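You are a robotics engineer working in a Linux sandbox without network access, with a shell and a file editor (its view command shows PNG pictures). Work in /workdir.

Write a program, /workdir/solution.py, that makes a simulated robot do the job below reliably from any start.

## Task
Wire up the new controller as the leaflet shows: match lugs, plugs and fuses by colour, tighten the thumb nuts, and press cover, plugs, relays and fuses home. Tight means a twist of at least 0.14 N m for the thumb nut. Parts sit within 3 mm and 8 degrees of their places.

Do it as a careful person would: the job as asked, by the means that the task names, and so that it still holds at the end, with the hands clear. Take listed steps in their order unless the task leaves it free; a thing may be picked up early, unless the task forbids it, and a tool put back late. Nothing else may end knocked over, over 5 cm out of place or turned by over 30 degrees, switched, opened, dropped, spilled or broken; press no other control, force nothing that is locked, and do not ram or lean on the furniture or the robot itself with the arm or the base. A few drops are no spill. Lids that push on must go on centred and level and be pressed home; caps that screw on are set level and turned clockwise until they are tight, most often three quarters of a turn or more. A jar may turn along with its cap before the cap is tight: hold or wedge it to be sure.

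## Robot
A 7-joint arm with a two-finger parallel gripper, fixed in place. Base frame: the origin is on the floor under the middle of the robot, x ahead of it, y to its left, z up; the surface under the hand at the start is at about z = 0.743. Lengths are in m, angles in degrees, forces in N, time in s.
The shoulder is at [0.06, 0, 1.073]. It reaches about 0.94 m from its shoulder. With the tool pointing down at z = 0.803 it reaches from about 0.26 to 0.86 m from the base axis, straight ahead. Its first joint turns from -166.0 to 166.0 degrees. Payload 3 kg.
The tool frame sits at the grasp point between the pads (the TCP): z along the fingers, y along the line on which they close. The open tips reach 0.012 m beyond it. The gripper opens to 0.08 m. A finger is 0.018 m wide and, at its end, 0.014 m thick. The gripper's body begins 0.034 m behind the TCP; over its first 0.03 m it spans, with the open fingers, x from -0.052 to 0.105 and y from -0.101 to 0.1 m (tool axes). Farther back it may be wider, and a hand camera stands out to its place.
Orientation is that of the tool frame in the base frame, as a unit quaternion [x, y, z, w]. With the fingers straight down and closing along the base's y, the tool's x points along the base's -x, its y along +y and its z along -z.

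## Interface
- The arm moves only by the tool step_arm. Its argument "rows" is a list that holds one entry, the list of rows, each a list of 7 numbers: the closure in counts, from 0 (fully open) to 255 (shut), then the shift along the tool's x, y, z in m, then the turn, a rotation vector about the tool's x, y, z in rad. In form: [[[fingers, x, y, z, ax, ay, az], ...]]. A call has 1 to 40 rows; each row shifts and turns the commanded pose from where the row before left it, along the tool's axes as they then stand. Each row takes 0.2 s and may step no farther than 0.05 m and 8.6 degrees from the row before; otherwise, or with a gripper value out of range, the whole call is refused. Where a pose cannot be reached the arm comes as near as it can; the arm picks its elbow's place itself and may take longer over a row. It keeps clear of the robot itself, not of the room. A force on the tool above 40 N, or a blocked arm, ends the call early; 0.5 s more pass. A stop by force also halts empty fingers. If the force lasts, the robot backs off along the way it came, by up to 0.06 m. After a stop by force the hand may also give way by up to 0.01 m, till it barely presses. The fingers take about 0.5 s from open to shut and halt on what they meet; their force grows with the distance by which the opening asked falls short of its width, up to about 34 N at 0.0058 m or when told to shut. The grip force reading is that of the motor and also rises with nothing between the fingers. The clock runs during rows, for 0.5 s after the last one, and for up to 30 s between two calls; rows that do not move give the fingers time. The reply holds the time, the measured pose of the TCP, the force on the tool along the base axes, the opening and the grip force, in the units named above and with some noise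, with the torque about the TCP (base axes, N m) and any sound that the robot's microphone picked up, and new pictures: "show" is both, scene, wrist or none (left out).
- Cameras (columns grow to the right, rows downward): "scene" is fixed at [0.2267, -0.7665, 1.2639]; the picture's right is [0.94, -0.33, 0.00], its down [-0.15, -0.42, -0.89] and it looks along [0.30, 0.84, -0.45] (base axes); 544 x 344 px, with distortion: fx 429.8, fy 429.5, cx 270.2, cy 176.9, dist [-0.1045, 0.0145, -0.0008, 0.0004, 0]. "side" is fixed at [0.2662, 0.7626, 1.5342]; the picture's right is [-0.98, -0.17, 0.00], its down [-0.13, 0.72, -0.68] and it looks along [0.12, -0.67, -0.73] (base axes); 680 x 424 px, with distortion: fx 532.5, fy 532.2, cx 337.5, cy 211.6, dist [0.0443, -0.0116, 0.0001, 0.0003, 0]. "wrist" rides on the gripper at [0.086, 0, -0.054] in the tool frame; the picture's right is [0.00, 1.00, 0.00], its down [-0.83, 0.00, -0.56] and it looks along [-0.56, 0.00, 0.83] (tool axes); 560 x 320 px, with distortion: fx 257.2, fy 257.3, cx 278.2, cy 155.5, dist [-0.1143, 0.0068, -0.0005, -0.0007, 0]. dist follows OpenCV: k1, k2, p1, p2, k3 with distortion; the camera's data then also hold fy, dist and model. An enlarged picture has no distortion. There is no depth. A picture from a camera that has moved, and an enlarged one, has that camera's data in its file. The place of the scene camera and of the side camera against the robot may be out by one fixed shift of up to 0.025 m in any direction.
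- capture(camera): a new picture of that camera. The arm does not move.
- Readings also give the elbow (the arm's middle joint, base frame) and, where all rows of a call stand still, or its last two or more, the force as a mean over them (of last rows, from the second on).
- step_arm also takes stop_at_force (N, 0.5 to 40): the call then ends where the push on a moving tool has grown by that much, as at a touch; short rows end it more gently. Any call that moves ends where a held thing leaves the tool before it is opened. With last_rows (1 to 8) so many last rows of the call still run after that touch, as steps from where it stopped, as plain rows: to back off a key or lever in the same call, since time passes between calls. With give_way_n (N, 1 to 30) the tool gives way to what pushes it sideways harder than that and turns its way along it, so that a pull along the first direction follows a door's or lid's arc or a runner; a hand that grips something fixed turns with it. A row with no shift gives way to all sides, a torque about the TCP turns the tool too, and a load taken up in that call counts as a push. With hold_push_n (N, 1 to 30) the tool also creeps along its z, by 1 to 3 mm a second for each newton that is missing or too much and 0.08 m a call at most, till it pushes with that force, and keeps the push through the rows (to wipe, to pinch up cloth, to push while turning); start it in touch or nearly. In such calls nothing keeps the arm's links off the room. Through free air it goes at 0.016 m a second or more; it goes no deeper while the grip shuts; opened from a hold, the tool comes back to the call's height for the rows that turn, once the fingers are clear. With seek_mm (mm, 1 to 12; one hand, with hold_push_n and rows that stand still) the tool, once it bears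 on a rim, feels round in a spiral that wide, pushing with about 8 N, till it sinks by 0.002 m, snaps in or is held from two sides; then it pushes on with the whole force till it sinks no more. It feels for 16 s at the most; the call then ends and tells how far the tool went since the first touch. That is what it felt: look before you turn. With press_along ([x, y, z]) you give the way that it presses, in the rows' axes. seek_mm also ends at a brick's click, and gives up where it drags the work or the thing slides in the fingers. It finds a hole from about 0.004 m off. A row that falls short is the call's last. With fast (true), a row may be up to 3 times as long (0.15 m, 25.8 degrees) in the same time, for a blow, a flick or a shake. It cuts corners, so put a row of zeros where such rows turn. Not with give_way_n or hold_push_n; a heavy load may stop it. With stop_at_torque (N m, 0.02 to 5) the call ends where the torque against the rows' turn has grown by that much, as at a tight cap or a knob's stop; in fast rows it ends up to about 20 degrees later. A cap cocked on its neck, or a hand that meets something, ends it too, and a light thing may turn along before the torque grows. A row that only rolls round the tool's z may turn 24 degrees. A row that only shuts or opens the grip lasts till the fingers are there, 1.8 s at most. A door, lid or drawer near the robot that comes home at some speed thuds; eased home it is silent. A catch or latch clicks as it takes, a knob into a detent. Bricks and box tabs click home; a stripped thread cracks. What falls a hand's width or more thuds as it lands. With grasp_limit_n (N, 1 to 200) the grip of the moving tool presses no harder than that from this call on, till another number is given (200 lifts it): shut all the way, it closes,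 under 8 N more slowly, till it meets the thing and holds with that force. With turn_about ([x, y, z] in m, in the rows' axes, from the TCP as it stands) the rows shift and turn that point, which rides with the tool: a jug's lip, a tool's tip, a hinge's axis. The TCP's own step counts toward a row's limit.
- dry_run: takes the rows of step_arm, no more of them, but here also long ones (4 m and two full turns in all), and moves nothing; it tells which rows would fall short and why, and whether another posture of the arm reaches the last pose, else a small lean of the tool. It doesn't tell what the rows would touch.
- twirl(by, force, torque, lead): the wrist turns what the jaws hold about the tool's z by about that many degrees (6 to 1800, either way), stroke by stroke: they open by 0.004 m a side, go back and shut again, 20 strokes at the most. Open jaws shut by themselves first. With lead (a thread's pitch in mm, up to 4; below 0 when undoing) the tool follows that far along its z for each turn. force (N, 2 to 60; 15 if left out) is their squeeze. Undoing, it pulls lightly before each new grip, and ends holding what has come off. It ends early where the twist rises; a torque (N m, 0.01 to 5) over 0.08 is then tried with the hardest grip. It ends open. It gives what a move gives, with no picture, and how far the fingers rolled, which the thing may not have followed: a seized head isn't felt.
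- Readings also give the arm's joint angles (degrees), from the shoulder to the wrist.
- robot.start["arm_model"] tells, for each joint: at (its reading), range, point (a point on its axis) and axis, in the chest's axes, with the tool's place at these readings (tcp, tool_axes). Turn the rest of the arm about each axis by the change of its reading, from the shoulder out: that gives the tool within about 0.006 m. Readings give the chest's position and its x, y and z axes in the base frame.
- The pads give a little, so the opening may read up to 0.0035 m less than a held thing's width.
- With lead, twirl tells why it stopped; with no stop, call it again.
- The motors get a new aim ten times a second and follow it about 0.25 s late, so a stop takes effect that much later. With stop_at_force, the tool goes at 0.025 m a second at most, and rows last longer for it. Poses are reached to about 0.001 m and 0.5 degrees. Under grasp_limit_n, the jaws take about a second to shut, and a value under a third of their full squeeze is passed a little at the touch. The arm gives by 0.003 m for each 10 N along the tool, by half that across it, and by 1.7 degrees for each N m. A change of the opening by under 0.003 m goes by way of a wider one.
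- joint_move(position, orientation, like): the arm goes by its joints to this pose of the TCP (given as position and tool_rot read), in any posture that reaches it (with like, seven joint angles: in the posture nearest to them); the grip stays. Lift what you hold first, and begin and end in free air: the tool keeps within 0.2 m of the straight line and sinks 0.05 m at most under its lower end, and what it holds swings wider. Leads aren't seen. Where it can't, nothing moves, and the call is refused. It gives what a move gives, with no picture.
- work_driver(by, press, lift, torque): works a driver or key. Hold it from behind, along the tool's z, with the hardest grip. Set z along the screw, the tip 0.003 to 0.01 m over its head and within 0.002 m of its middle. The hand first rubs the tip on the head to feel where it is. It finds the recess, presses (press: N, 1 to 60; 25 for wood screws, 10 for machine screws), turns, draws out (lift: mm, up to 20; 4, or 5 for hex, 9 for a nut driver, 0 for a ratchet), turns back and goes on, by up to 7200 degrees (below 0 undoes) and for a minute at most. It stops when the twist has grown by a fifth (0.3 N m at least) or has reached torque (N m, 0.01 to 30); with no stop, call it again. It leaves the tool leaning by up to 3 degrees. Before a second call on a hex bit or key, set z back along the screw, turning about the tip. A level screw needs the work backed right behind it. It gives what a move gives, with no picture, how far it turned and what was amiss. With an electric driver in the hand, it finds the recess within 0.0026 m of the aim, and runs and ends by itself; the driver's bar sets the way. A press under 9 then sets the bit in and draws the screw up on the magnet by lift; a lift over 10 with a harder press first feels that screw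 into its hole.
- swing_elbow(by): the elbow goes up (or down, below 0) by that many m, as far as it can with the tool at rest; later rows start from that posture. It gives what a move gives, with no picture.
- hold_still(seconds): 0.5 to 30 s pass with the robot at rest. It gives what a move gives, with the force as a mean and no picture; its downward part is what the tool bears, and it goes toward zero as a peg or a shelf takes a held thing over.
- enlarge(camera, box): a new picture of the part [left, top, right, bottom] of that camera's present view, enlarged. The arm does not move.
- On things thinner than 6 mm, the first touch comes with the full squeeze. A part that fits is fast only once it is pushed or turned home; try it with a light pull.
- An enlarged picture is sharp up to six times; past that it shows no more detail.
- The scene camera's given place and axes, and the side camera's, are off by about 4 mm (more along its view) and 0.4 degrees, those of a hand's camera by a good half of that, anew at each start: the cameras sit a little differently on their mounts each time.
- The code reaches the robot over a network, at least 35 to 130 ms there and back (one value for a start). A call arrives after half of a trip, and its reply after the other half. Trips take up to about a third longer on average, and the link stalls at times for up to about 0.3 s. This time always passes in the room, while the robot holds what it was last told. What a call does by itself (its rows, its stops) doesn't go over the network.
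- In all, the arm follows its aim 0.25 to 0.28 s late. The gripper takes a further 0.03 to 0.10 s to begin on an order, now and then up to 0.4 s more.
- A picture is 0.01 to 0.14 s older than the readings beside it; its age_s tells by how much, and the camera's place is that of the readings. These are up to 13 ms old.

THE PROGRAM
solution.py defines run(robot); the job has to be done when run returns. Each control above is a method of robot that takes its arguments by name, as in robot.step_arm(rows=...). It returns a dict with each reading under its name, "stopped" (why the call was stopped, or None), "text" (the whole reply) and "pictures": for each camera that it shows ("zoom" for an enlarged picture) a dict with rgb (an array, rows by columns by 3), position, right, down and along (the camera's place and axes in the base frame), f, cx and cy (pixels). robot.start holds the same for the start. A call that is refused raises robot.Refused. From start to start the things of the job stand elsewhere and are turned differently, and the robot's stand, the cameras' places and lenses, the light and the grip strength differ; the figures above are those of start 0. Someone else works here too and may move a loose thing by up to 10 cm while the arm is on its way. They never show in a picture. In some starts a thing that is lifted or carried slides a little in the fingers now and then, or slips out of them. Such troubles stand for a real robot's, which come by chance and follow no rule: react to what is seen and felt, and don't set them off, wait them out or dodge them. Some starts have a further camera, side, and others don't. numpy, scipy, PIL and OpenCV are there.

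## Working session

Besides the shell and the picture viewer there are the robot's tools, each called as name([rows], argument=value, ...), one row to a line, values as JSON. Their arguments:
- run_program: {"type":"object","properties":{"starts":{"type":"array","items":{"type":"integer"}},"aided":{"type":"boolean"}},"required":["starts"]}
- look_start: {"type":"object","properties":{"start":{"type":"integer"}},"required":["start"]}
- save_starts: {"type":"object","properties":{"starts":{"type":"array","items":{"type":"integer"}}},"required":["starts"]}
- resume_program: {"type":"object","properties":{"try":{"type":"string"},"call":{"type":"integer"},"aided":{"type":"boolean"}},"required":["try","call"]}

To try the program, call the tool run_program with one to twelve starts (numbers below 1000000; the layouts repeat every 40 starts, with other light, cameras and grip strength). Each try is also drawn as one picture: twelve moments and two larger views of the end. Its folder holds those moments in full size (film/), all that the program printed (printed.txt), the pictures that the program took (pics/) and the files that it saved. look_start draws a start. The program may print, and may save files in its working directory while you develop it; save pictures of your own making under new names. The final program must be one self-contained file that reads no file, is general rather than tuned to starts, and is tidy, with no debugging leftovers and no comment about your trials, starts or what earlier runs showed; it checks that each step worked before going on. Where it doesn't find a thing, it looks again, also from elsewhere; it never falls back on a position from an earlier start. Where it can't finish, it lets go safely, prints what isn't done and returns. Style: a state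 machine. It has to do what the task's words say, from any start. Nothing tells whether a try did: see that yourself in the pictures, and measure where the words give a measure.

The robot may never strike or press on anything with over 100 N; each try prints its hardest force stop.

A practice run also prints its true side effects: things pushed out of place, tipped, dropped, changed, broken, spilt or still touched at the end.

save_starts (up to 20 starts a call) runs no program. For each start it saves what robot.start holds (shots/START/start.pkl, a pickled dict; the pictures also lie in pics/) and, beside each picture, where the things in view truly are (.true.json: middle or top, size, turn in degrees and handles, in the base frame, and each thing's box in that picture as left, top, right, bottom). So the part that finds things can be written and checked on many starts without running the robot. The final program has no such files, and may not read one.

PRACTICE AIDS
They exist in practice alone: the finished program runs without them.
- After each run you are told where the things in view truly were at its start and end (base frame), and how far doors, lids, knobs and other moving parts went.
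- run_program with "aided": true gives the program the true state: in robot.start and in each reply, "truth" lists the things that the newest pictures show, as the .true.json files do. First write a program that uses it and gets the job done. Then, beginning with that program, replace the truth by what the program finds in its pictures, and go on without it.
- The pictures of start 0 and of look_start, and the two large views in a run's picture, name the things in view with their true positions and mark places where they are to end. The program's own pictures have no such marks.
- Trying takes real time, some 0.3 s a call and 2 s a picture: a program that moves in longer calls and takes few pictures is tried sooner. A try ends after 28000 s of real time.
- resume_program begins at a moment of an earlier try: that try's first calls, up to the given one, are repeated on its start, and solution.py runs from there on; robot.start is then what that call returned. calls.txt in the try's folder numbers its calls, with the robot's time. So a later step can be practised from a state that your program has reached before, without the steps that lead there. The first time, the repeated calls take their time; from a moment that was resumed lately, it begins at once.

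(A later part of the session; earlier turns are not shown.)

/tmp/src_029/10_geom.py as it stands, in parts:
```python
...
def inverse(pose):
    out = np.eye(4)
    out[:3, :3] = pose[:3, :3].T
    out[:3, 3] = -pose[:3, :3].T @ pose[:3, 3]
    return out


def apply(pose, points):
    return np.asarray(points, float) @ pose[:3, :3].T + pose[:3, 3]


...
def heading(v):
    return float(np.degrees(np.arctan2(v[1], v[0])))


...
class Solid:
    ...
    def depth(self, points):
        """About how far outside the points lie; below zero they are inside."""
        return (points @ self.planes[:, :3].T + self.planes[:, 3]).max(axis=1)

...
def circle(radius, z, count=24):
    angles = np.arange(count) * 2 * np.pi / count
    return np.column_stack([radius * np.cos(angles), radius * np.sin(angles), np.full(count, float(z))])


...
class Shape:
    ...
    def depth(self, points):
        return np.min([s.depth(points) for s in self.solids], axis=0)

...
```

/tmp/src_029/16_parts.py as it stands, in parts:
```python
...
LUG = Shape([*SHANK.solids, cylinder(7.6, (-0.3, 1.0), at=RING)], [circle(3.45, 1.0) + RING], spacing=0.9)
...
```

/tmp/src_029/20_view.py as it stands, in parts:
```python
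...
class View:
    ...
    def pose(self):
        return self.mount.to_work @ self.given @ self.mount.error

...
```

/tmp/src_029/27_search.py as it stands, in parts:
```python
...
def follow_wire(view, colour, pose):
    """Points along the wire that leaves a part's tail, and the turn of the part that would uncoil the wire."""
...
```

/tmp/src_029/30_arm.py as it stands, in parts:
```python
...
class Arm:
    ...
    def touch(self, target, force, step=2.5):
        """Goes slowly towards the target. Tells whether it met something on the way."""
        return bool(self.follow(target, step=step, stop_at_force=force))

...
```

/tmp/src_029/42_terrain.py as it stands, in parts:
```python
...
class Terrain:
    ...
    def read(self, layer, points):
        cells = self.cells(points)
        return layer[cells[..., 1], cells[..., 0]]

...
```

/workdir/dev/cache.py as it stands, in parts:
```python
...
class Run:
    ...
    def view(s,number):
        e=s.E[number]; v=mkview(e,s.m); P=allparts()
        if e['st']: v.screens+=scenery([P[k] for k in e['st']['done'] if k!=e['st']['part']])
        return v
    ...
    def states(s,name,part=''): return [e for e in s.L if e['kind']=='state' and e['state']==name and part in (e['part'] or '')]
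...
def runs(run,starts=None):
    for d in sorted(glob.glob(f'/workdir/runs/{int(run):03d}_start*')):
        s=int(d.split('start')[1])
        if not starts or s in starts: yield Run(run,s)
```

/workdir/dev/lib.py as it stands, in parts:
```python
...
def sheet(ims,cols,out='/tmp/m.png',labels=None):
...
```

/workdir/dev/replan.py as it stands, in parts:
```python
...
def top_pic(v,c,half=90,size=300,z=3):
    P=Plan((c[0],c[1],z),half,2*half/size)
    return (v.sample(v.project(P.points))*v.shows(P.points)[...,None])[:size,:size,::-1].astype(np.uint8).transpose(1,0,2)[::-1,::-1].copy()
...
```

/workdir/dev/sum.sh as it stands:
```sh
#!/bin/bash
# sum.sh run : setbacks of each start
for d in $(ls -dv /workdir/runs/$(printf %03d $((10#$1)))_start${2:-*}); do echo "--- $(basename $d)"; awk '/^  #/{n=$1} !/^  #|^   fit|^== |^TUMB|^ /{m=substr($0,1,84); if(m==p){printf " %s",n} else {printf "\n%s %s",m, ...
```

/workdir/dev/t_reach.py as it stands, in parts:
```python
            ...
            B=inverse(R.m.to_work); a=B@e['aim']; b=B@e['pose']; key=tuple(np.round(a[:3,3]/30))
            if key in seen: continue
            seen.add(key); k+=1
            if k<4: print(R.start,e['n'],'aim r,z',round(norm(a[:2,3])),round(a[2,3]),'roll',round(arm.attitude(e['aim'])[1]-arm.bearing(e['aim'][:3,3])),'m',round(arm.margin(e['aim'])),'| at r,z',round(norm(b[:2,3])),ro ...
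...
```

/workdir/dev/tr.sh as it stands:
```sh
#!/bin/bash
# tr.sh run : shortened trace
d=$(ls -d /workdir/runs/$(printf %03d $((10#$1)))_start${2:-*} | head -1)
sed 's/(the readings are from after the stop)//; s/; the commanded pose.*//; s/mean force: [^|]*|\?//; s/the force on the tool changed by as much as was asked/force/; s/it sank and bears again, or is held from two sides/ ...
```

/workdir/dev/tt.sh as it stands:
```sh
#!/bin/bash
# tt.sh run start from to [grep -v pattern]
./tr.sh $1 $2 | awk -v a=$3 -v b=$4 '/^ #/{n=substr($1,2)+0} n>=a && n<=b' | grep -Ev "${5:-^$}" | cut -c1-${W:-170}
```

View /tmp/m.png

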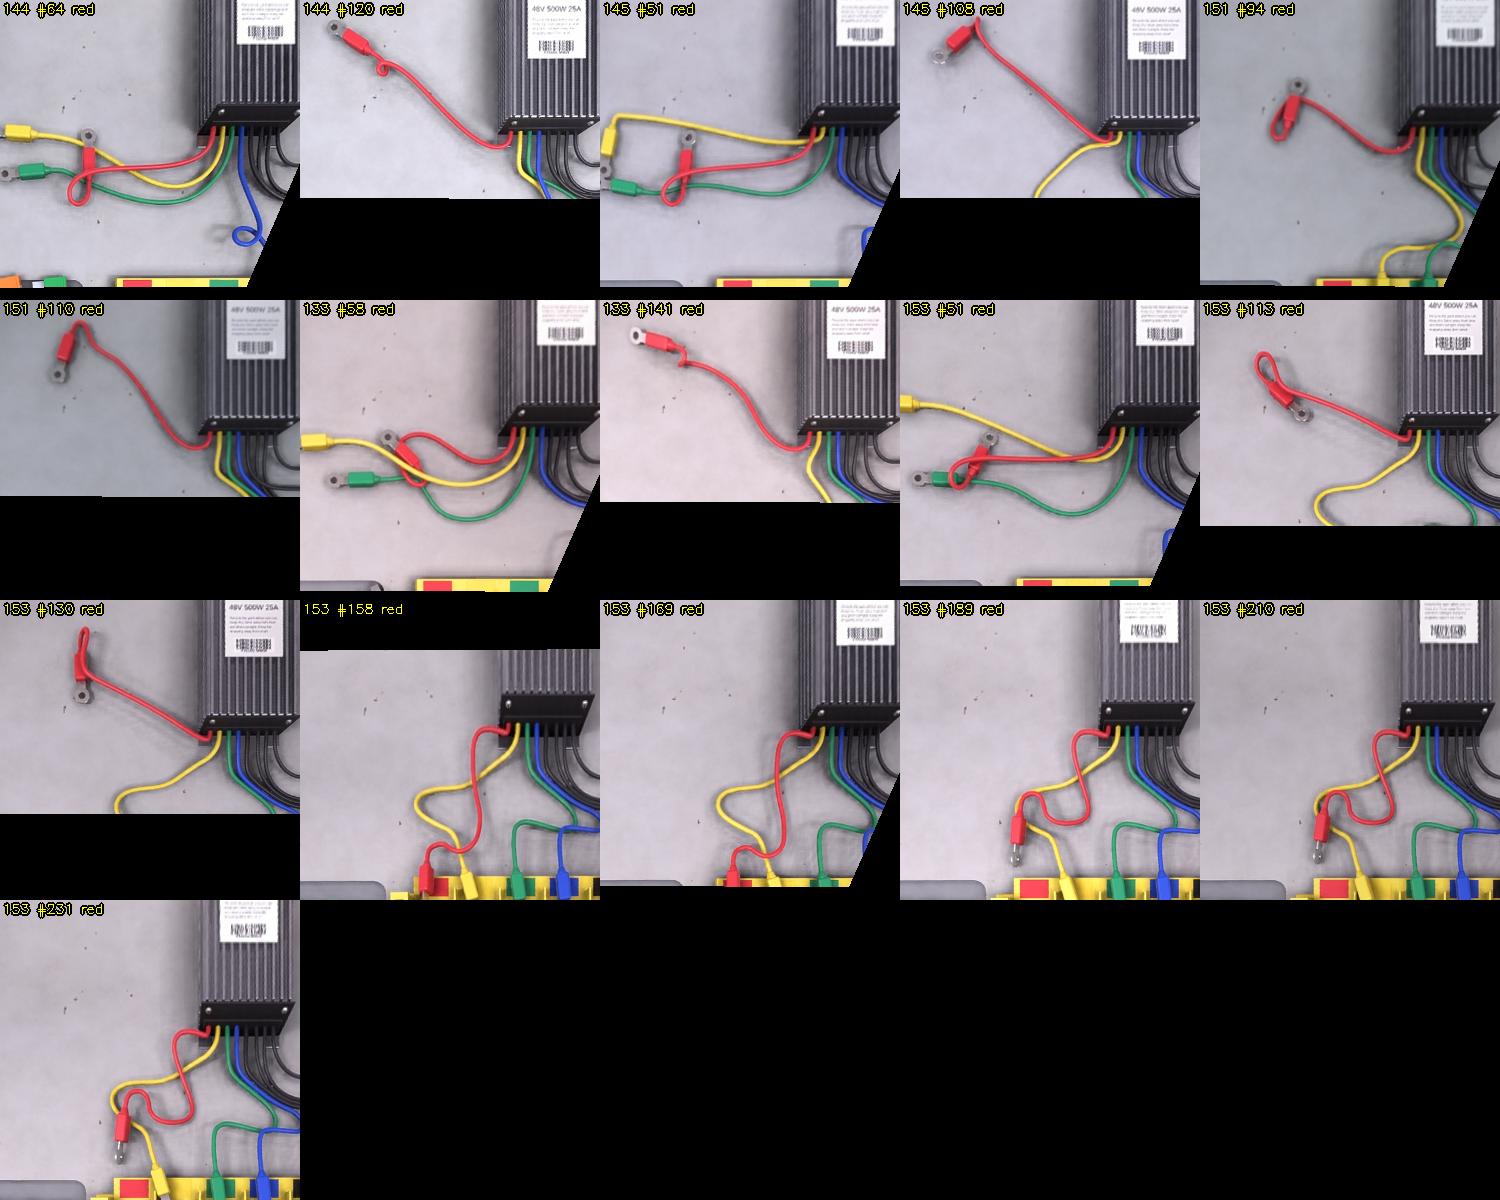

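```bash
cd /workdir/dev && W=170 ./tt.sh 29 153 51 74 'fit|view'; echo; W=170 ./tt.sh 29 153 113 158 'fit|view'; echo; W=170 ./tt.sh 28 145 51 70 'fit|view'
```

```text
== plan red lug (after call 52, cpu 13)
 route cost 14.3 w11/21 y155 l-7 m58 -> [279. 164. 5.] y-66 l0 m38 coil -154
== approach red lug (after call 52, cpu 13)
 #53 t110 travel<approach p[150.4 144.8 68.2] y154 l6 d[-0.8 -0.2 0.1] F[-0.1 0.1 0.3] w21.3/0 
== pick_up red lug (after call 54, cpu 13)
 #55 t112 settle<reach_down p[150.8 144.8 32.6] y154 l6 d[0.2 0.1 -0.3] F[0.2 0.6 -0.1] w21.3/0 
 #56 t114 touch<reach_down p[152.4 144.2 26.1] y154 l6 d[0. 0. 0.] F[0.6 -0.1 3.4] w20.9/0 stop 6: force
 #57 t114 reach_down<pick_up p[151.8 144.4 26. ] y154 l6 d[-0.6 0.2 -0.7] F[1.1 -0.3 2.9] w20.8/0 
 #58 t115 reach_down<pick_up p[151.1 144.5 30.9] y154 l6 d[-1.2 0.3 -2. ] F[0.3 -0. 0.3] w20.9/1 
 #59 t116 settle<reach_down p[149.4 143.8 31.9] y154 l7 d[-0.6 0.5 -1. ] F[0.1 0.4 -0.1] w20.9/0 
 #60 t117 settle<reach_down p[149.4 143.8 31.8] y154 l7 d[-0.6 0.5 -1.2] F[0.1 -0.1 -0.6] w20.9/0 
 #61 t118 settle<reach_down p[149.8 142.9 33.1] y154 l7 d[-0.2 -0.5 0.1] F[0.3 0.4 0.6] w20.9/0 
 #62 t119 touch<reach_down p[151.4 143.4 26.1] y155 l7 d[0. 0. 0.] F[-0.2 0.4 3.6] w21.0/0 stop 6: force
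 #63 t120 reach_down<pick_up p[150.2 143.3 26.4] y155 l7 d[-1.2 -0.1 -0.3] F[0.3 1.1 2.8] w21.1/1 
 #64 t121 reach_down<pick_up p[150.1 143.6 31.6] y155 l7 d[-1.3 0.2 -1.3] F[-0.8 0.4 1. ] w20.9/0 
 #65 t122 settle<reach_down p[150.3 145.3 31.5] y154 l6 d[-1.1 -0.9 -1.5] F[-0.2 -0.6 0.4] w20.9/0 
 #66 t122 settle<reach_down p[151.4 146.4 33. ] y154 l6 d[-0. 0.2 0. ] F[-0.1 0.3 0.5] w20.9/0 
 #67 t124 touch<reach_down p[151.1 146.6 21.2] y154 l6 d[-0.2 0.4 1.4] F[0.6 0.8 2.1] w21.2/1 
 #68 t125 pick_up p[151.8 145.8 22. ] y154 l6 d[0.5 -0.4 2.2] F[0.4 -1.8 3.9] w10.8/42 
 #69 t126 pick_up p[150.6 144.8 50.1] y154 l6 d[-0.7 -1.4 0.3] F[0.6 -1.2 -0.9] w10.8/43 
 #70 t132 travel<carry p[231.2 136.1 65.2] y10 l3 d[0. 0. 0.] F[-2.2 -6.6 -1.1] w3.2/43 stop 23: force
red lug: stop 23: force
== recover red lug (after call 70, cpu 13)
 #71 t135 touch<let_go_safely p[233.8 137.9 28.8] y10 l3 d[0. 0. 0.] F[0.1 -1.3 1.1] w3.1/43 stop 11: force
 #72 t136 let_go<let_go_safely p[233.3 138.4 28.4] y10 l3 d[-0.5 0.5 -0.4] F[-0.1 0.1 0.5] w11.0/0 
 #73 t137 let_go<let_go_safely p[233.4 138.3 57.9] y10 l3 d[-0.4 0.4 -0.9] F[-0.4 -0.1 -0.1] w11.0/0 
== search green lug (after call 73, cpu 14)
 #74 t139 travel<look_around p[88.3 95.5 235.3] y-0 l3 d[-1. -1. -0.9] F[0.4 0.2 -0.4] w11.0/0 

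== plan red lug (after call 118, cpu 24)
 route cost 14.0 w11/22 y48 l-1 m50 -> [279. 164. 6.] y-42 l0 m39 coil -48
== approach red lug (after call 118, cpu 24)
 #119 t236 travel<approach p[222.6 136.6 63. ] y48 l1 d[-0.1 -0.3 -0.4] F[-0.2 -0.2 0.3] w21.9/0 
== pick_up red lug (after call 120, cpu 25)
 #121 t237 settle<reach_down p[223.1 136.7 30.3] y48 l1 d[0.4 -0.2 -0.6] F[0.6 0.8 0. ] w21.9/0 
 #122 t239 touch<reach_down p[222.6 136.5 13.1] y48 l1 d[-0. -0.4 -0.3] F[0.2 -0.5 0.7] w21.9/0 
 #123 t240 pick_up p[222.6 136.4 13.2] y48 l1 d[-0.1 -0.5 -0.2] F[-0.2 -0.3 0.2] w11.2/43 
 #124 t241 pick_up p[222.4 135.3 42.4] y48 l1 d[-0.2 -1.6 -1. ] F[-0.9 -2.1 -0.4] w11.2/43 
 #125 t244 travel<carry p[251.5 135. 37.3] y-5 l1 d[0. 0. 0.] F[-4.3 -6.6 -1. ] w11.2/43 stop 10: force
red lug: stop 10: force
== recover red lug (after call 125, cpu 25)
 #126 t245 touch<let_go_safely p[251.8 135.9 14.2] y-5 l1 d[0.2 1. 0.8] F[-2.5 -3.4 -0.7] w11.2/43 
 #127 t246 let_go<let_go_safely p[252.3 138.3 14.4] y-5 l1 d[0.7 3.4 1. ] F[-0.3 -1.1 -0.1] w18.9/0 
 #128 t247 let_go<let_go_safely p[252.5 137.5 44.5] y-5 l1 d[0.9 2.5 1.1] F[0. 0.1 -0.1] w18.9/0 
== search red lug (after call 128, cpu 25)
 #129 t249 travel<look_around p[156.5 75.5 236.8] y-0 l3 d[-0.3 2.5 0.6] F[-0.7 0.8 0.2] w18.9/0 
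== plan red lug (after call 135, cpu 29)
 route cost 6.2 w11/20 y3 l-9 m48 -> seat y0 l-10 m34 coil -3
== approach red lug (after call 135, cpu 29)
 #136 t263 travel<approach p[257.8 140.9 66.1] y3 l9 d[-0.4 2.7 1.7] F[-0.2 -0.1 0.2] w20.5/0 
== pick_up red lug (after call 137, cpu 29)
 #138 t264 settle<reach_down p[258.8 141. 31.7] y3 l9 d[0.6 2.9 1.3] F[-0.3 0.6 0.5] w20.5/0 
 #139 t265 settle<reach_down p[258.3 138.2 29.9] y3 l9 d[0.1 -0. -0.4] F[0.5 -0.2 0.4] w20.5/0 
 #140 t267 touch<reach_down p[258.6 138.4 15.8] y3 l9 d[0.4 0.2 1.5] F[-0.9 -0.5 4.9] w20.5/0 
 #141 t268 pick_up p[258.8 138.7 15.9] y2 l9 d[0.6 0.5 1.6] F[-1.1 -0.3 4.2] w10.4/43 
 #142 t269 pick_up p[257.7 138. 44.2] y2 l9 d[-0.5 -0.1 -0.1] F[-0.2 0.6 -0.6] w10.4/44 
 #143 t279 travel<carry p[35.2 83.8 47.8] y-0 l10 d[-0.2 -0.1 -0.2] F[-0.6 -0.1 -0.4] w10.3/43 
== put_in red lug (after call 144, cpu 30)
 #145 t281 settle<install p[35.1 84.2 39.6] y-1 l6 d[0. 0.2 0.3] F[0.6 0.4 0.3] w10.3/43 
 #146 t290 press<seek p[33.2 88.8 29.2] y1 l4 d[0. 0. 0.] F[-0.2 -0. 4.3] w10.3/43 went: [-0.0042, 0.0018, -0.0104] | stop 8: sank
 #147 t291 let_go<install p[33.2 88.8 29.2] y1 l4 d[-0. 0. 0.] F[0.3 -0.1 0.3] w18.3/0 
 #148 t292 let_go<install p[32.9 88.9 58.8] y1 l4 d[-0.3 0.2 -0.4] F[0.2 -1.1 -1.6] w18.3/0 
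== check red lug (after call 148, cpu 30)
red lug: it is not home yet
== plan red lug (after call 152, cpu 36)
 route cost 22.7 w11/28 y-44 l-17 m31 -> [103. 77. 6.] y-1 l-10 m41 coil 0.0
== approach red lug (after call 152, cpu 36)
 #153 t306 travel<approach p[13.9 81.2 82.8] y-45 l17 d[-0.6 0.5 -0.1] F[0.4 0.4 -0.2] w28.0/0 
red lug: it is no longer where it was seen
== recover red lug (after call 154, cpu 36)
 #155 t307 let_go<let_go_safely p[13.8 81.1 82.8] y-45 l17 d[-0.7 0.4 -0.1] F[0.2 -0.1 0. ] w28.0/0 
 #156 t308 let_go<let_go_safely p[13.6 80.6 112.6] y-45 l17 d[-0.9 -0. -0.3] F[-0.6 -1. 0.1] w28.0/0 
== search red lug (after call 156, cpu 36)
 #157 t310 travel<look_around p[10. 42.1 235.6] y0 l3 d[0.6 -0.2 -0.5] F[0.1 -0.2 -0.4] w28.0/0 

== plan red lug (after call 56, cpu 16)
 route cost 15.4 w11/22 y174 l-1 m47 -> [279. 164. 6.] y-46 l-0 m42 coil -174
== approach red lug (after call 56, cpu 16)
 #57 t118 travel<approach p[152.7 133.5 67.5] y174 l1 d[-0. -0.1 -0.2] F[-0.6 0.1 -0.2] w22.0/0 
== pick_up red lug (after call 58, cpu 16)
 #59 t120 settle<reach_down p[153.1 133.7 31.3] y174 l1 d[0.3 -0. -0.3] F[0. -0.3 0.4] w22.0/0 
 #60 t122 touch<reach_down p[152.4 133.8 18. ] y174 l1 d[-0.5 0.1 0.4] F[-0.6 0.1 0.3] w22.0/0 
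 #61 t123 pick_up p[152.4 133.8 18.1] y174 l1 d[-0.5 0.1 0.5] F[0.1 0.1 0.5] w11.0/24 
 #62 t124 pick_up p[152.2 133.7 46.9] y174 l1 d[-0.7 0.1 -0.7] F[-0.4 0.2 -0.7] w11.0/23 
 #63 t133 travel<carry p[279. 163.4 37.9] y-45 l0 d[-0.3 -0.3 -0.6] F[-0.2 0.5 -0.3] w11.0/23 
== set_down red lug (after call 64, cpu 17)
 #65 t135 settle<set_down p[279.8 163.2 30.7] y-47 l1 d[-0.2 0.2 -0.7] F[-0.5 0.4 -0.7] w11.0/23 
 #66 t137 touch<set_down p[280. 162.8 18.1] y-47 l0 d[0. 0. 0.] F[0.5 0.1 0.8] w11.0/24 stop 6: force
 #67 t138 let_go<set_down p[280. 162.8 18.1] y-47 l0 d[-0.1 -0.1 0. ] F[0.2 -0. 0.4] w18.9/0 
 #68 t139 let_go<set_down p[279.7 163.5 48.4] y-47 l0 d[-0.3 0.7 0.3] F[-0.1 0.3 0.4] w18.9/0 
== search green lug (after call 68, cpu 17)
 #69 t142 travel<look_around p[84.2 109.8 236.2] y-0 l3 d[-0.3 0.7 -0. ] F[0.1 -0.6 -0.1] w18.9/0 
```

```bash
cd /workdir/dev && cat t_plan.py | head -40; cat > t_kinks.py <<'E'
from cache import *
ims=[];lab=[];seen=set()
for d in sorted(glob.glob('/workdir/runs/0*'),reverse=True):
    run,s=int(os.path.basename(d)[:3]),int(d.split('start')[1])
    if run<20 or 22<run<28 or not os.path.exists(d+'/log.pkl'): continue
    try: R=Run(run,s)
    except Exception: continue
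    for st in R.states('plan',' lug'):
        key=(s%40,st['part'])
        if key in seen or st['wide'] is None: continue
        seen.add(key); pose=st['partpose']; wide=R.view(st['wide']); c=pose[:3,3]; col=st['part'].split()[0]
        path,coil=follow_wire(wide,col,pose); loc=apply(inverse(pose),path[5:]); touch=(LUG.depth(loc)<3) if len(loc) else np.zeros(0,bool)
        if not touch.any() and abs(coil-90)<100: continue
        p=top_pic(wide,c,50,260)
        for k,q in enumerate(path): cv2.circle(p,tuple(np.int32((50-(q[1::-1]-c[1::-1]))*260/100).tolist()),1,(255,255,255) if k<12 else (255,0,255),-1)
        xc=loc[touch][np.abs(loc[touch][:,1]).argmin(),0] if touch.any() else np.nan
        ims.append(p); lab.append(f'{s%40} c{coil:.0f} x{xc:.0f} z{c[2]:.1f} p{np.degrees(pose[2,0]):.0f}')
sheet(ims,6,labels=lab)
E
python t_kinks.py
```

```text
"""t_plan.py run start:call ... : what the planner saw at the plan state at/before the call"""
from cache import *
def restore(R,st):
    P=allparts()
    for k,p in P.items(): p.__dict__.update(st['parts'].get(k,{}))
    part=P[st['part']]; T=Terrain(); T.furnish([P[k] for k in st['done'] if k!=st['part']],part.lost_at)
    return P,part,T
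if __name__=='__main__':
  ims=[];lab=[]
  for a in sys.argv[2:]:
    s,n=map(int,a.split(':')); R=Run(sys.argv[1],s); st=[e for e in R.states('plan') if e['n']<=n][-1]
    P,part,T=restore(R,st); pose=st['partpose']; wide=R.view(st['wide']); close=[R.view(k) for k in st['views']]
    T.seen[:]=True; T.survey([wide,*close],part.shape,pose); arm=R.arm(); pl=Planner(arm,T,part); r=pl.best_route(pose,st['aside'])
    print(a,st['n'],part.name,np.round(pose[:3,3]),'x',np.round(pose[:3,0],2),'z',np.round(pose[:3,2],2),len(pl.grips(pose)),describe(arm,r))
    c=pose[:3,3]; t=terrain_pic(T,c,70,200); p=top_pic(wide,c,70,200)
    if r: mark(t,c,r[1],70); mark(p,c,r[1],70)
    way=pl.way_out(pose); h=pl.touch_point(pose,way); print('  way',way.round(2),h is not None and (h[:3,3].round(),round(arm.attitude(h)[1])), 'spots',T.free_spots(CLEARING,2,38,3))
    if not r and h is not None: mark(p,c,Grip(0,h,0,0,0,1,0),70)
    ims.append(np.hstack([p,t,crop(close[-1],[(part.shape,pose)],c,(80,80),200)])); lab.append(a)
  sheet(ims,2,labels=lab)Traceback (most recent call last):
  File "/workdir/dev/t_kinks.py", line 10, in <module>
    if key in seen or st['wide'] is None: continue
                      ~~^^^^^^^^
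KeyError: 'wide'
```

View /tmp/m.png

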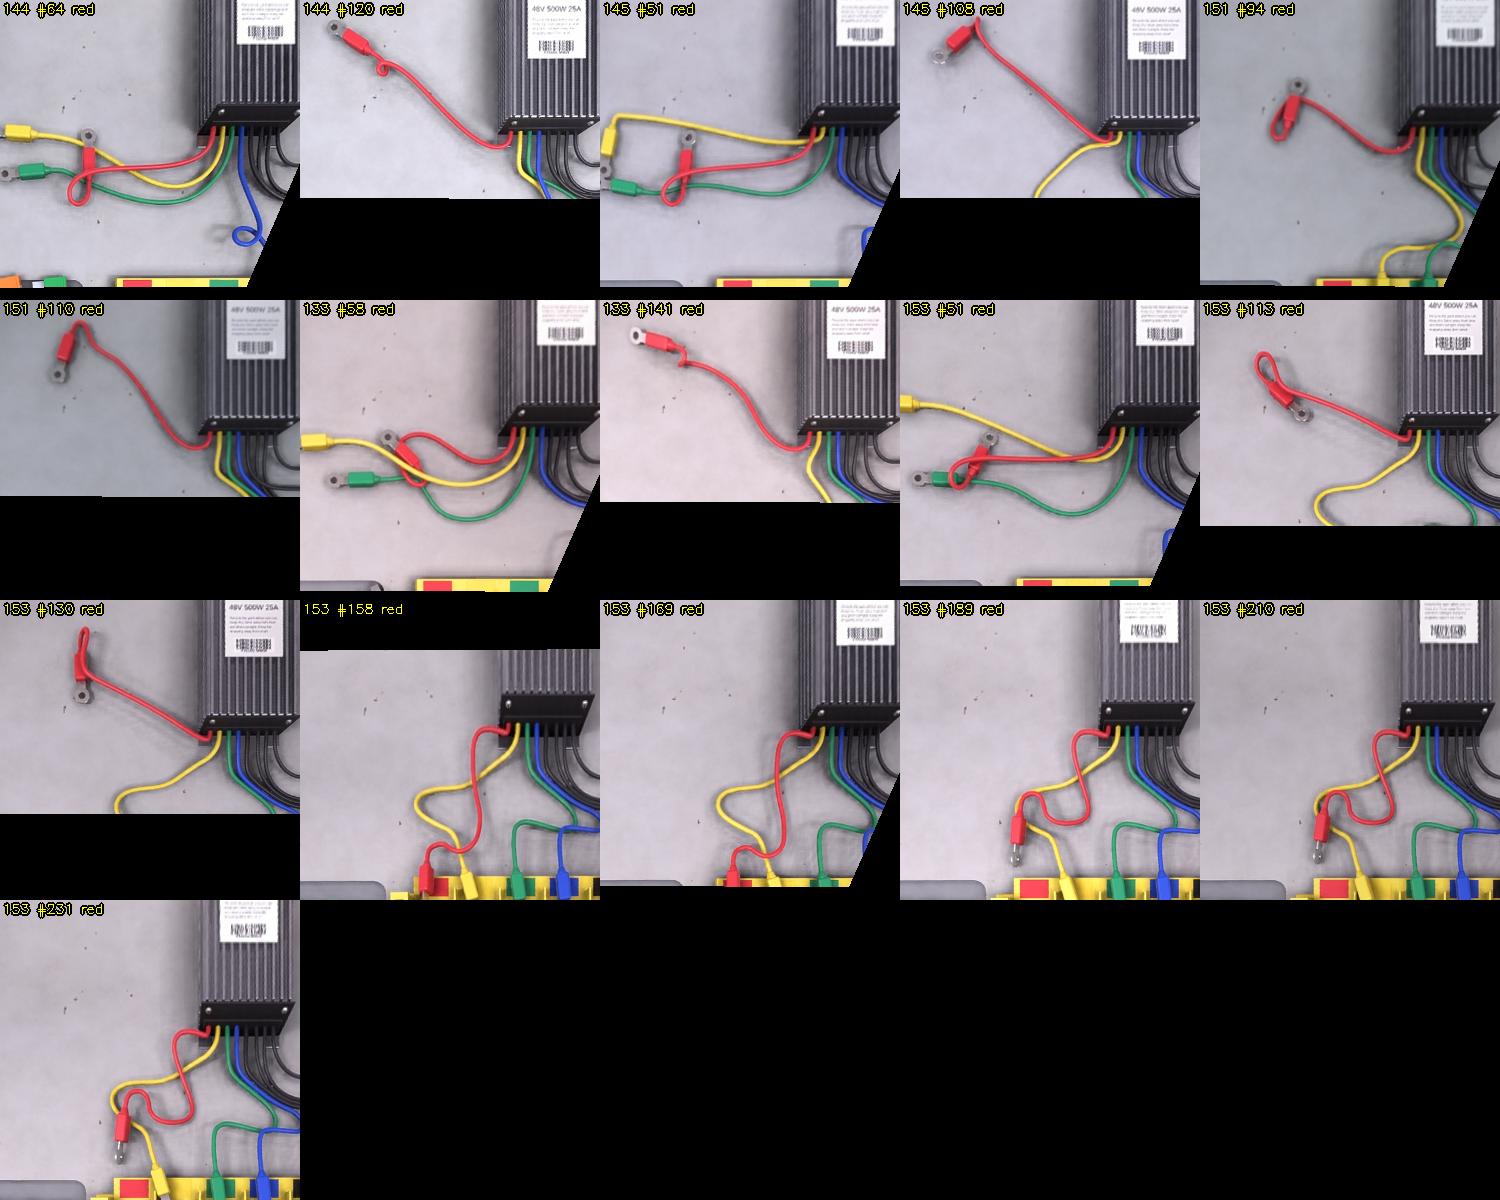

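```bash
cd /workdir/dev && python - <<'E'
s=open('t_kinks.py').read()
s=s.replace("if key in seen or st['wide'] is None: continue","if key in seen: continue\n        if st.get('wide') is None: st['wide']=[k for k,e in R.E.items() if e['n']<=st['n'] and e['where'].startswith('look_around')][-1]")
open('t_kinks.py','w').write(s)
E
python t_kinks.py 2>&1 | tail -3
```

```text
(no output)
```

View /tmp/m.png

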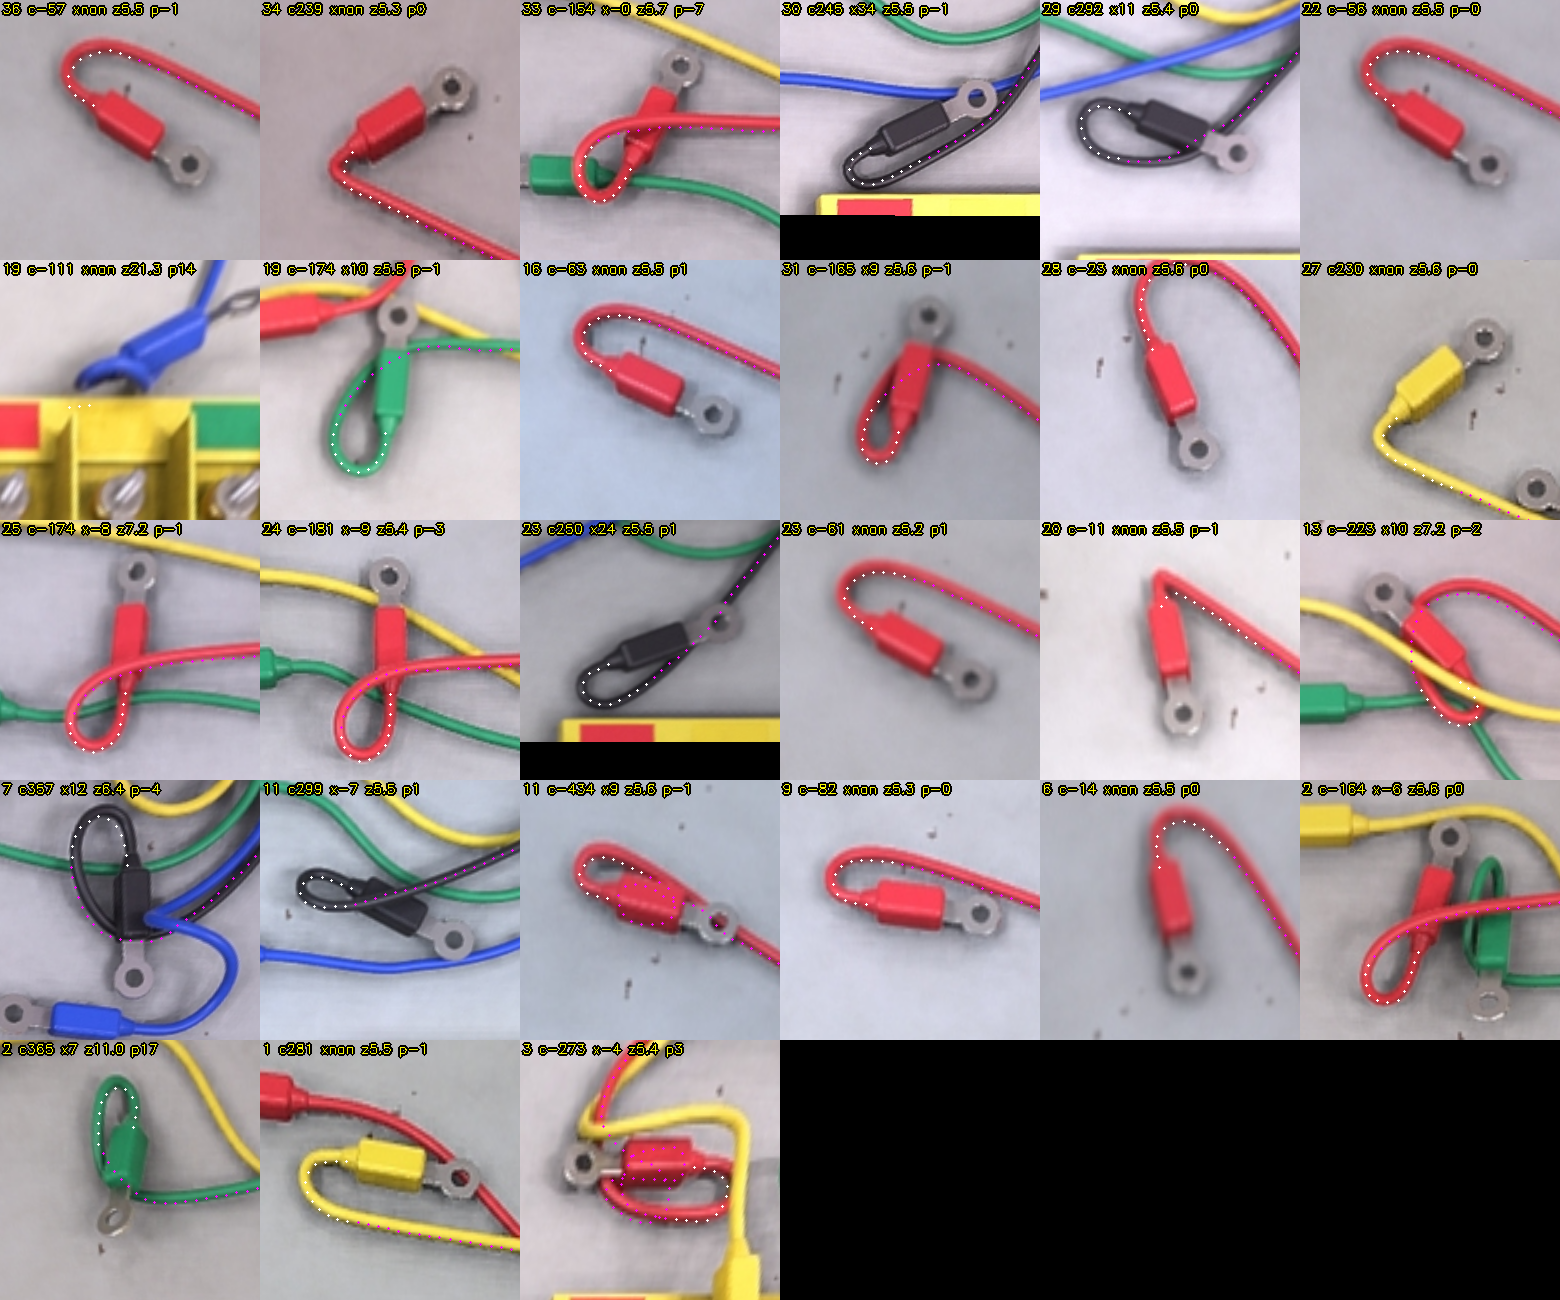

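```bash
cd /workdir/dev && cat > t_yellow.py <<'E'
from cache import *
ims=[];lab=[]
for run in sys.argv[1:]:
  for R in runs(run):
    st=[e for e in R.L if e['kind']=='state' and e['state']=='review' and 'nut' in (e['part'] or '')]
    if not st: continue
    ks=[k for k,e in R.E.items() if e['n']>st[0]['n'] and e['where'].startswith('view_of_stud') and abs(e['point'][1]-42)<1]
    if not ks: continue
    v=R.view(ks[0]); pop=any(e['n']>st[0]['n'] for e in R.states('check','yellow lug'))
    r=[e for e in R.states('pick_up','red lug')][-1]['partpose']
    ims.append(top_pic(v,(45,45),65,250,18)); lab.append(f"{R.start} {'POP' if pop else ''} r{r[0,3]:.0f},{r[1,3]:.0f} h{heading(r[:3,0]):.0f}")
sheet(ims,6,labels=lab)
E
python t_yellow.py 28 29 2>&1 | tail -3
```

```text
(no output)
```

View /tmp/m.png

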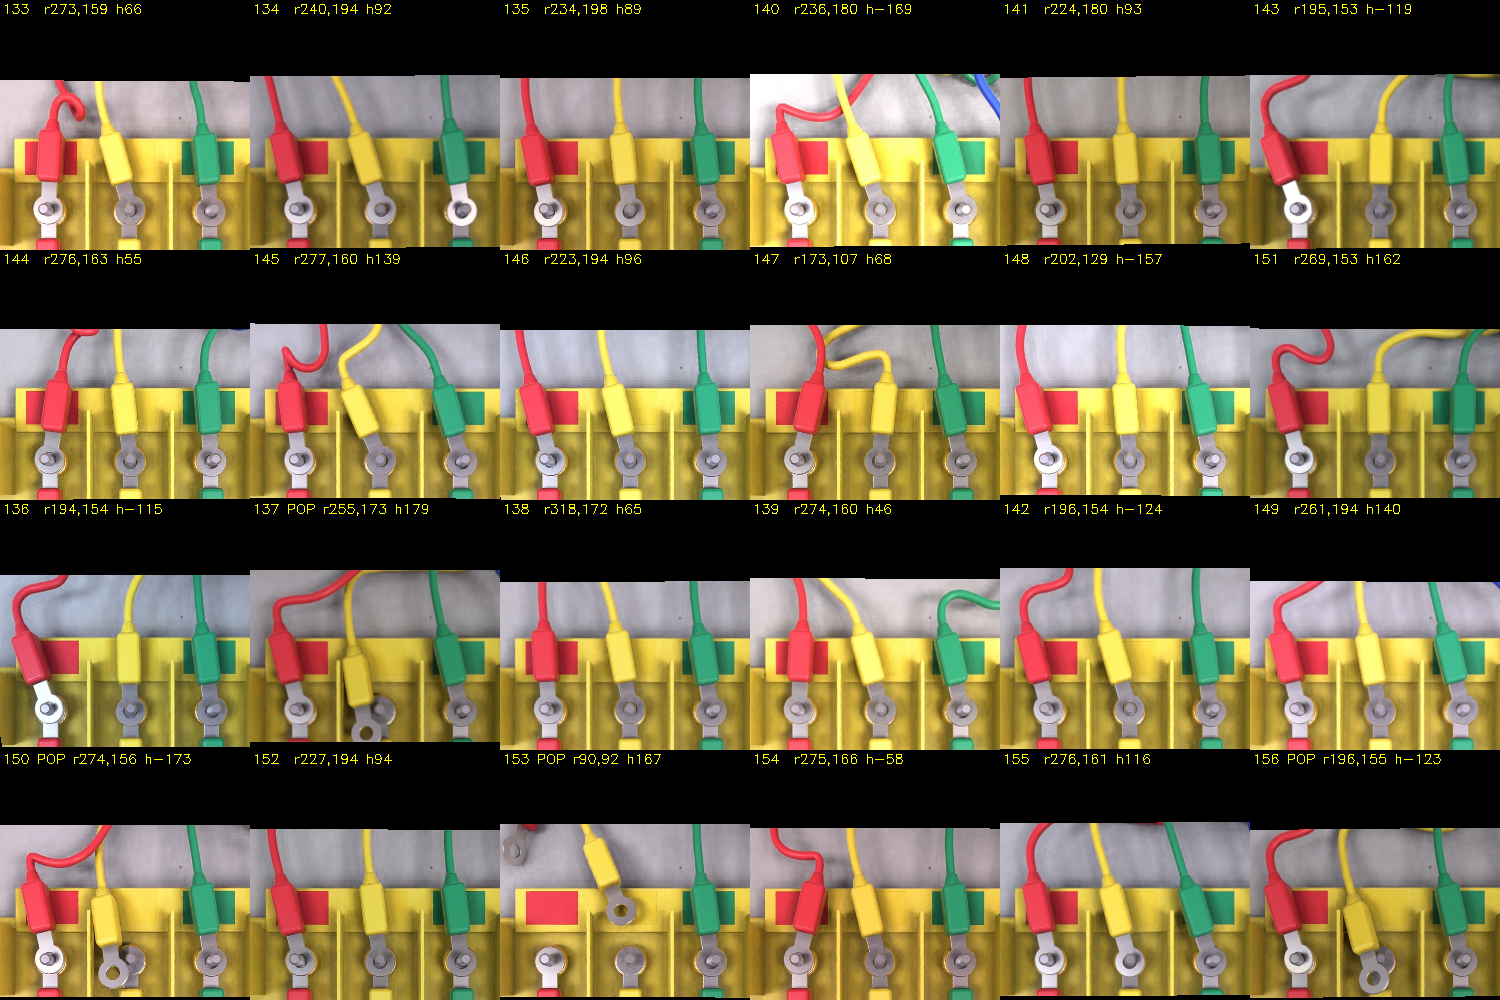

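```bash
cd /workdir/dev && ./sum.sh 29 138; cat > t_j.py <<'E'
from cache import *
R=Run(sys.argv[1],int(sys.argv[2])); a,b=map(int,sys.argv[3:5]); last=None
for e in R.L:
    if e['kind']=='move' and a<=e['n']<=b:
        j=np.array(e['reply']['joint angles'])
        if last is None or np.abs(j-last).max()>12 or e['reply']['stopped']:
            print(e['n'],e['st'] and e['st']['state'],np.round(e['pose'][:3,3]),np.round(j),e['reply'].get("joints allow a turn about the tool's z of"),str(e['reply']['stopped'] or '')[:60]); last=j
E
./tr.sh 29 138 | grep -n "== search thumb" | head -3
```

```text
--- 029_start138
nut black: the arm fell short of its goal #136 #141 #177 #182 #228 #233
SKIPPED nut black stud #241
nut blue: the arm fell short of its goal #257 #262 #301 #306 #327
SKIPPED nut blue stud #329
nut green: the arm fell short of its goal #344 #349 #375 #380 #417 #422
SKIPPED nut green stud #430
nut yellow: the arm fell short of its goal #449 #454 #482 #487 #519 #524
SKIPPED nut yellow stud #532
nut red: the arm fell short of its goal #549 #554
The controller is wired up. #871
240:== search thumb nut on the black stud (after call 120, cpu 22)
335:== search thumb nut on the black stud (after call 159, cpu 29)
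438:== search thumb nut on the black stud (after call 205, cpu 37)
```

```bash
cd /workdir/dev && python t_j.py 29 138 118 146; W=230 ./tt.sh 29 138 122 137 'fit|view'; python t_j.py 29 138 556 640 | head -24
```

```text
119 review [ 54. -85. 109.] [-110.   11.   40.  143.  -19.   41.   -9.] [130.0, -230.0] 
121 search [-95. 200. 235.] [-60. -68.  48. 174.  47.  69. -10.] [140.0, -200.0] 
124 approach [-57. 208.  70.] [-104.  -20.  100.  167.   66.   21.  -57.] [180.0, -190.0] 
128 pick_up [-56. 208.  35.] [-126.  -24.  125.  162.   82.   20.  -69.] [180.0, -150.0] 
133 carry [ -0. -84.  62.] [-164.  -49.  106.  152.   80.   47.  -80.] [200.0, -120.0] 
135 put_in [  0. -82.  59.] [-164.  -49.  107.  152.   81.   46. -208.] [320.0, 0.0] 
138 carry [  1. -84.  62.] [-161.  -57.  104.  151.   85.   55.  -82.] [200.0, -120.0] 
140 put_in [  1. -83.  59.] [-164.  -49.  107.  152.   82.   46. -208.] [320.0, 0.0] 
143 carry [-56. 207.  43.] [-104.  -49.  108.  163.   90.   46.  -69.] [180.0, -140.0] 
== plan thumb nut on the black stud (after call 123, cpu 24)
 route cost 2.6 w21/30 y34 l-0 m24 -> seat y0 l-0 m35 coil None
== approach thumb nut on the black stud (after call 123, cpu 24)
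 #124 t258 travel<approach p[-57. 207.8 69.9] y34 l0 d[-0.3 0.1 -0.5] F[0.1 -2. -0.1] w29.9/0 
 #126 t259 look<approach p[-57.2 208. 70. ] y34 l0 d[-0.5 0.3 -0.4] F[0.2 -0.3 -0. ] w29.9/0 
== pick_up thumb nut on the black stud (after call 127, cpu 24)
 #128 t260 settle<reach_down p[-56. 208.2 35. ] y34 l0 d[0.8 0.3 -0.9] F[-1.1 0.1 -0.4] w29.9/0 
 #129 t261 settle<reach_down p[-57.4 208. 36.4] y34 l0 d[-0.5 0.1 0.5] F[0. 0. -0.6] w29.9/0 
 #130 t262 touch<reach_down p[-56.3 207.8 21.1] y34 l0 d[0.5 -0.1 0. ] F[-0. 0.4 -0.2] w29.9/0 
 #131 t263 pick_up p[-56.2 207.7 21.4] y34 l0 d[0.6 -0.2 0.3] F[0. -0. 0.4] w19.2/32 
 #132 t265 pick_up p[-56.8 208. 52.6] y34 l0 d[-0. 0.1 1.5] F[0.5 -0.1 -0.1] w19.4/32 
 #133 t270 travel<carry p[-0.1 -83.9 61.7] y-0 l0 d[-0.6 0.2 0.1] F[-0.4 0.4 0. ] w19.4/32 
== put_in thumb nut on the black stud (after call 134, cpu 24)
 #135 t275 travel<start_thread p[0. -82.5 59.4] y128 l0 d[0.4 1.2 1.8] F[0.8 0.1 -0.6] w19.4/32 out of reach, approached as far as the arm can: row 18 (row 18: joint 1, 7 at its end (1 is at the shoulder); short by 0.001 m and 5.0
 #136 t275 travel<start_thread p[-0.4 -81.5 60.3] y129 l1 d[0. 2.2 2.7] F[-0.4 0.1 -0.2] w19.4/32 out of reach, approached as far as the arm can: row 1 (row 1: joint 1, 7 at its end (1 is at the shoulder); short by 0.002 m and 6.0
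thumb nut on the black stud: the arm fell short of its goal
== recover thumb nut on the black stud (after call 136, cpu 24)
 #137 t276 recover p[0.2 -81.5 70.3] y129 l1 d[0.6 -0.1 -0. ] F[-0.5 -0.4 -0.9] w19.4/32 
556 carry [-55. 212.  42.] [-116.  -28.  116.  163.   80.   25.  -95.] [210.0, -140.0] 
561 set_down [-55. 211.  22.] [-122.  -33.  123.  160.   88.   27. -101.] [220.0, -110.0] stopped in row 6: the force on the tool changed by as much a
563 set_down [-55. 211.  52.] [-112.  -27.  112.  164.   76.   25.  -93.] [210.0, -150.0] 
564 review [ 55.  83. 108.] [-139.  -42.   99.  146.   53.   57.  -39.] [170.0, -190.0] 
566 search [-120.  211.  234.] [-66. -89.  59. 174.  59.  90. -16.] [130.0, -190.0] 
569 search [-57. 336.  93.] [-80. -77.  97. 155.  90.  71.   8.] [110.0, -210.0] 
571 search [-67. 351.  97.] [ -82.  -74.   95.  156.   92.   75. -106.] [220.0, -100.0] 
573 approach [-65. 339.  70.] [ -84.  -76.  100.  154.   93.   74. -123.] [240.0, -80.0] 
579 carry [-1. 84. 60.] [-122.  -77.  102.  159.   97.   74.  -56.] [170.0, -150.0] 
581 put_in [-1. 84. 57.] [-164.  -12.  129.  164.   44.   13. -208.] [350.0, 0.0] 
588 put_in [-0. 83. 50.] [-136.  -39.  111.  159.   84.   35.   34.] [80.0, -250.0] 
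589 put_in [-0. 83. 50.] [-136.  -39.  111.  159.   85.   35.   34.] [80.0, -250.0] stopped in row 5: the force on the tool changed by as much a
594 put_in [ 1. 85. 48.] [-163.  -17.  132.  161.   58.   15. -208.] [340.0, 0.0] 
596 put_in [ 0. 84. 46.] [-134.  -46.  109.  158.   85.   42.   63.] [50.0, -280.0] 
598 put_in [ 0. 85. 47.] [-163.  -17.  132.  161.   58.   14. -209.] [340.0, 0.0] 
600 put_in [ 0. 84. 46.] [-134.  -46.  109.  158.   85.   43.   63.] [50.0, -280.0] 
602 put_in [ 0. 85. 47.] [-164.  -17.  133.  161.   58.   14. -209.] [340.0, 0.0] 
604 put_in [-0. 84. 47.] [-134.  -45.  109.  158.   85.   42.   62.] [50.0, -280.0] 
606 put_in [ 1. 85. 47.] [-164.  -17.  132.  161.   58.   15. -209.] [340.0, 0.0] 
608 put_in [ 0. 85. 46.] [-134.  -46.  109.  158.   86.   42.   62.] [50.0, -280.0] 
610 put_in [ 0. 85. 47.] [-163.  -17.  132.  161.   58.   14. -208.] [340.0, 0.0] 
612 put_in [-0. 84. 46.] [-134.  -46.  109.  158.   85.   42.   63.] [50.0, -280.0] 
614 put_in [ 0. 86. 47.] [-164.  -17.  132.  161.   58.   14. -209.] [340.0, 0.0] 
616 put_in [ 0. 85. 47.] [-134.  -45.  109.  158.   85.   42.   63.] [50.0, -280.0] 
```

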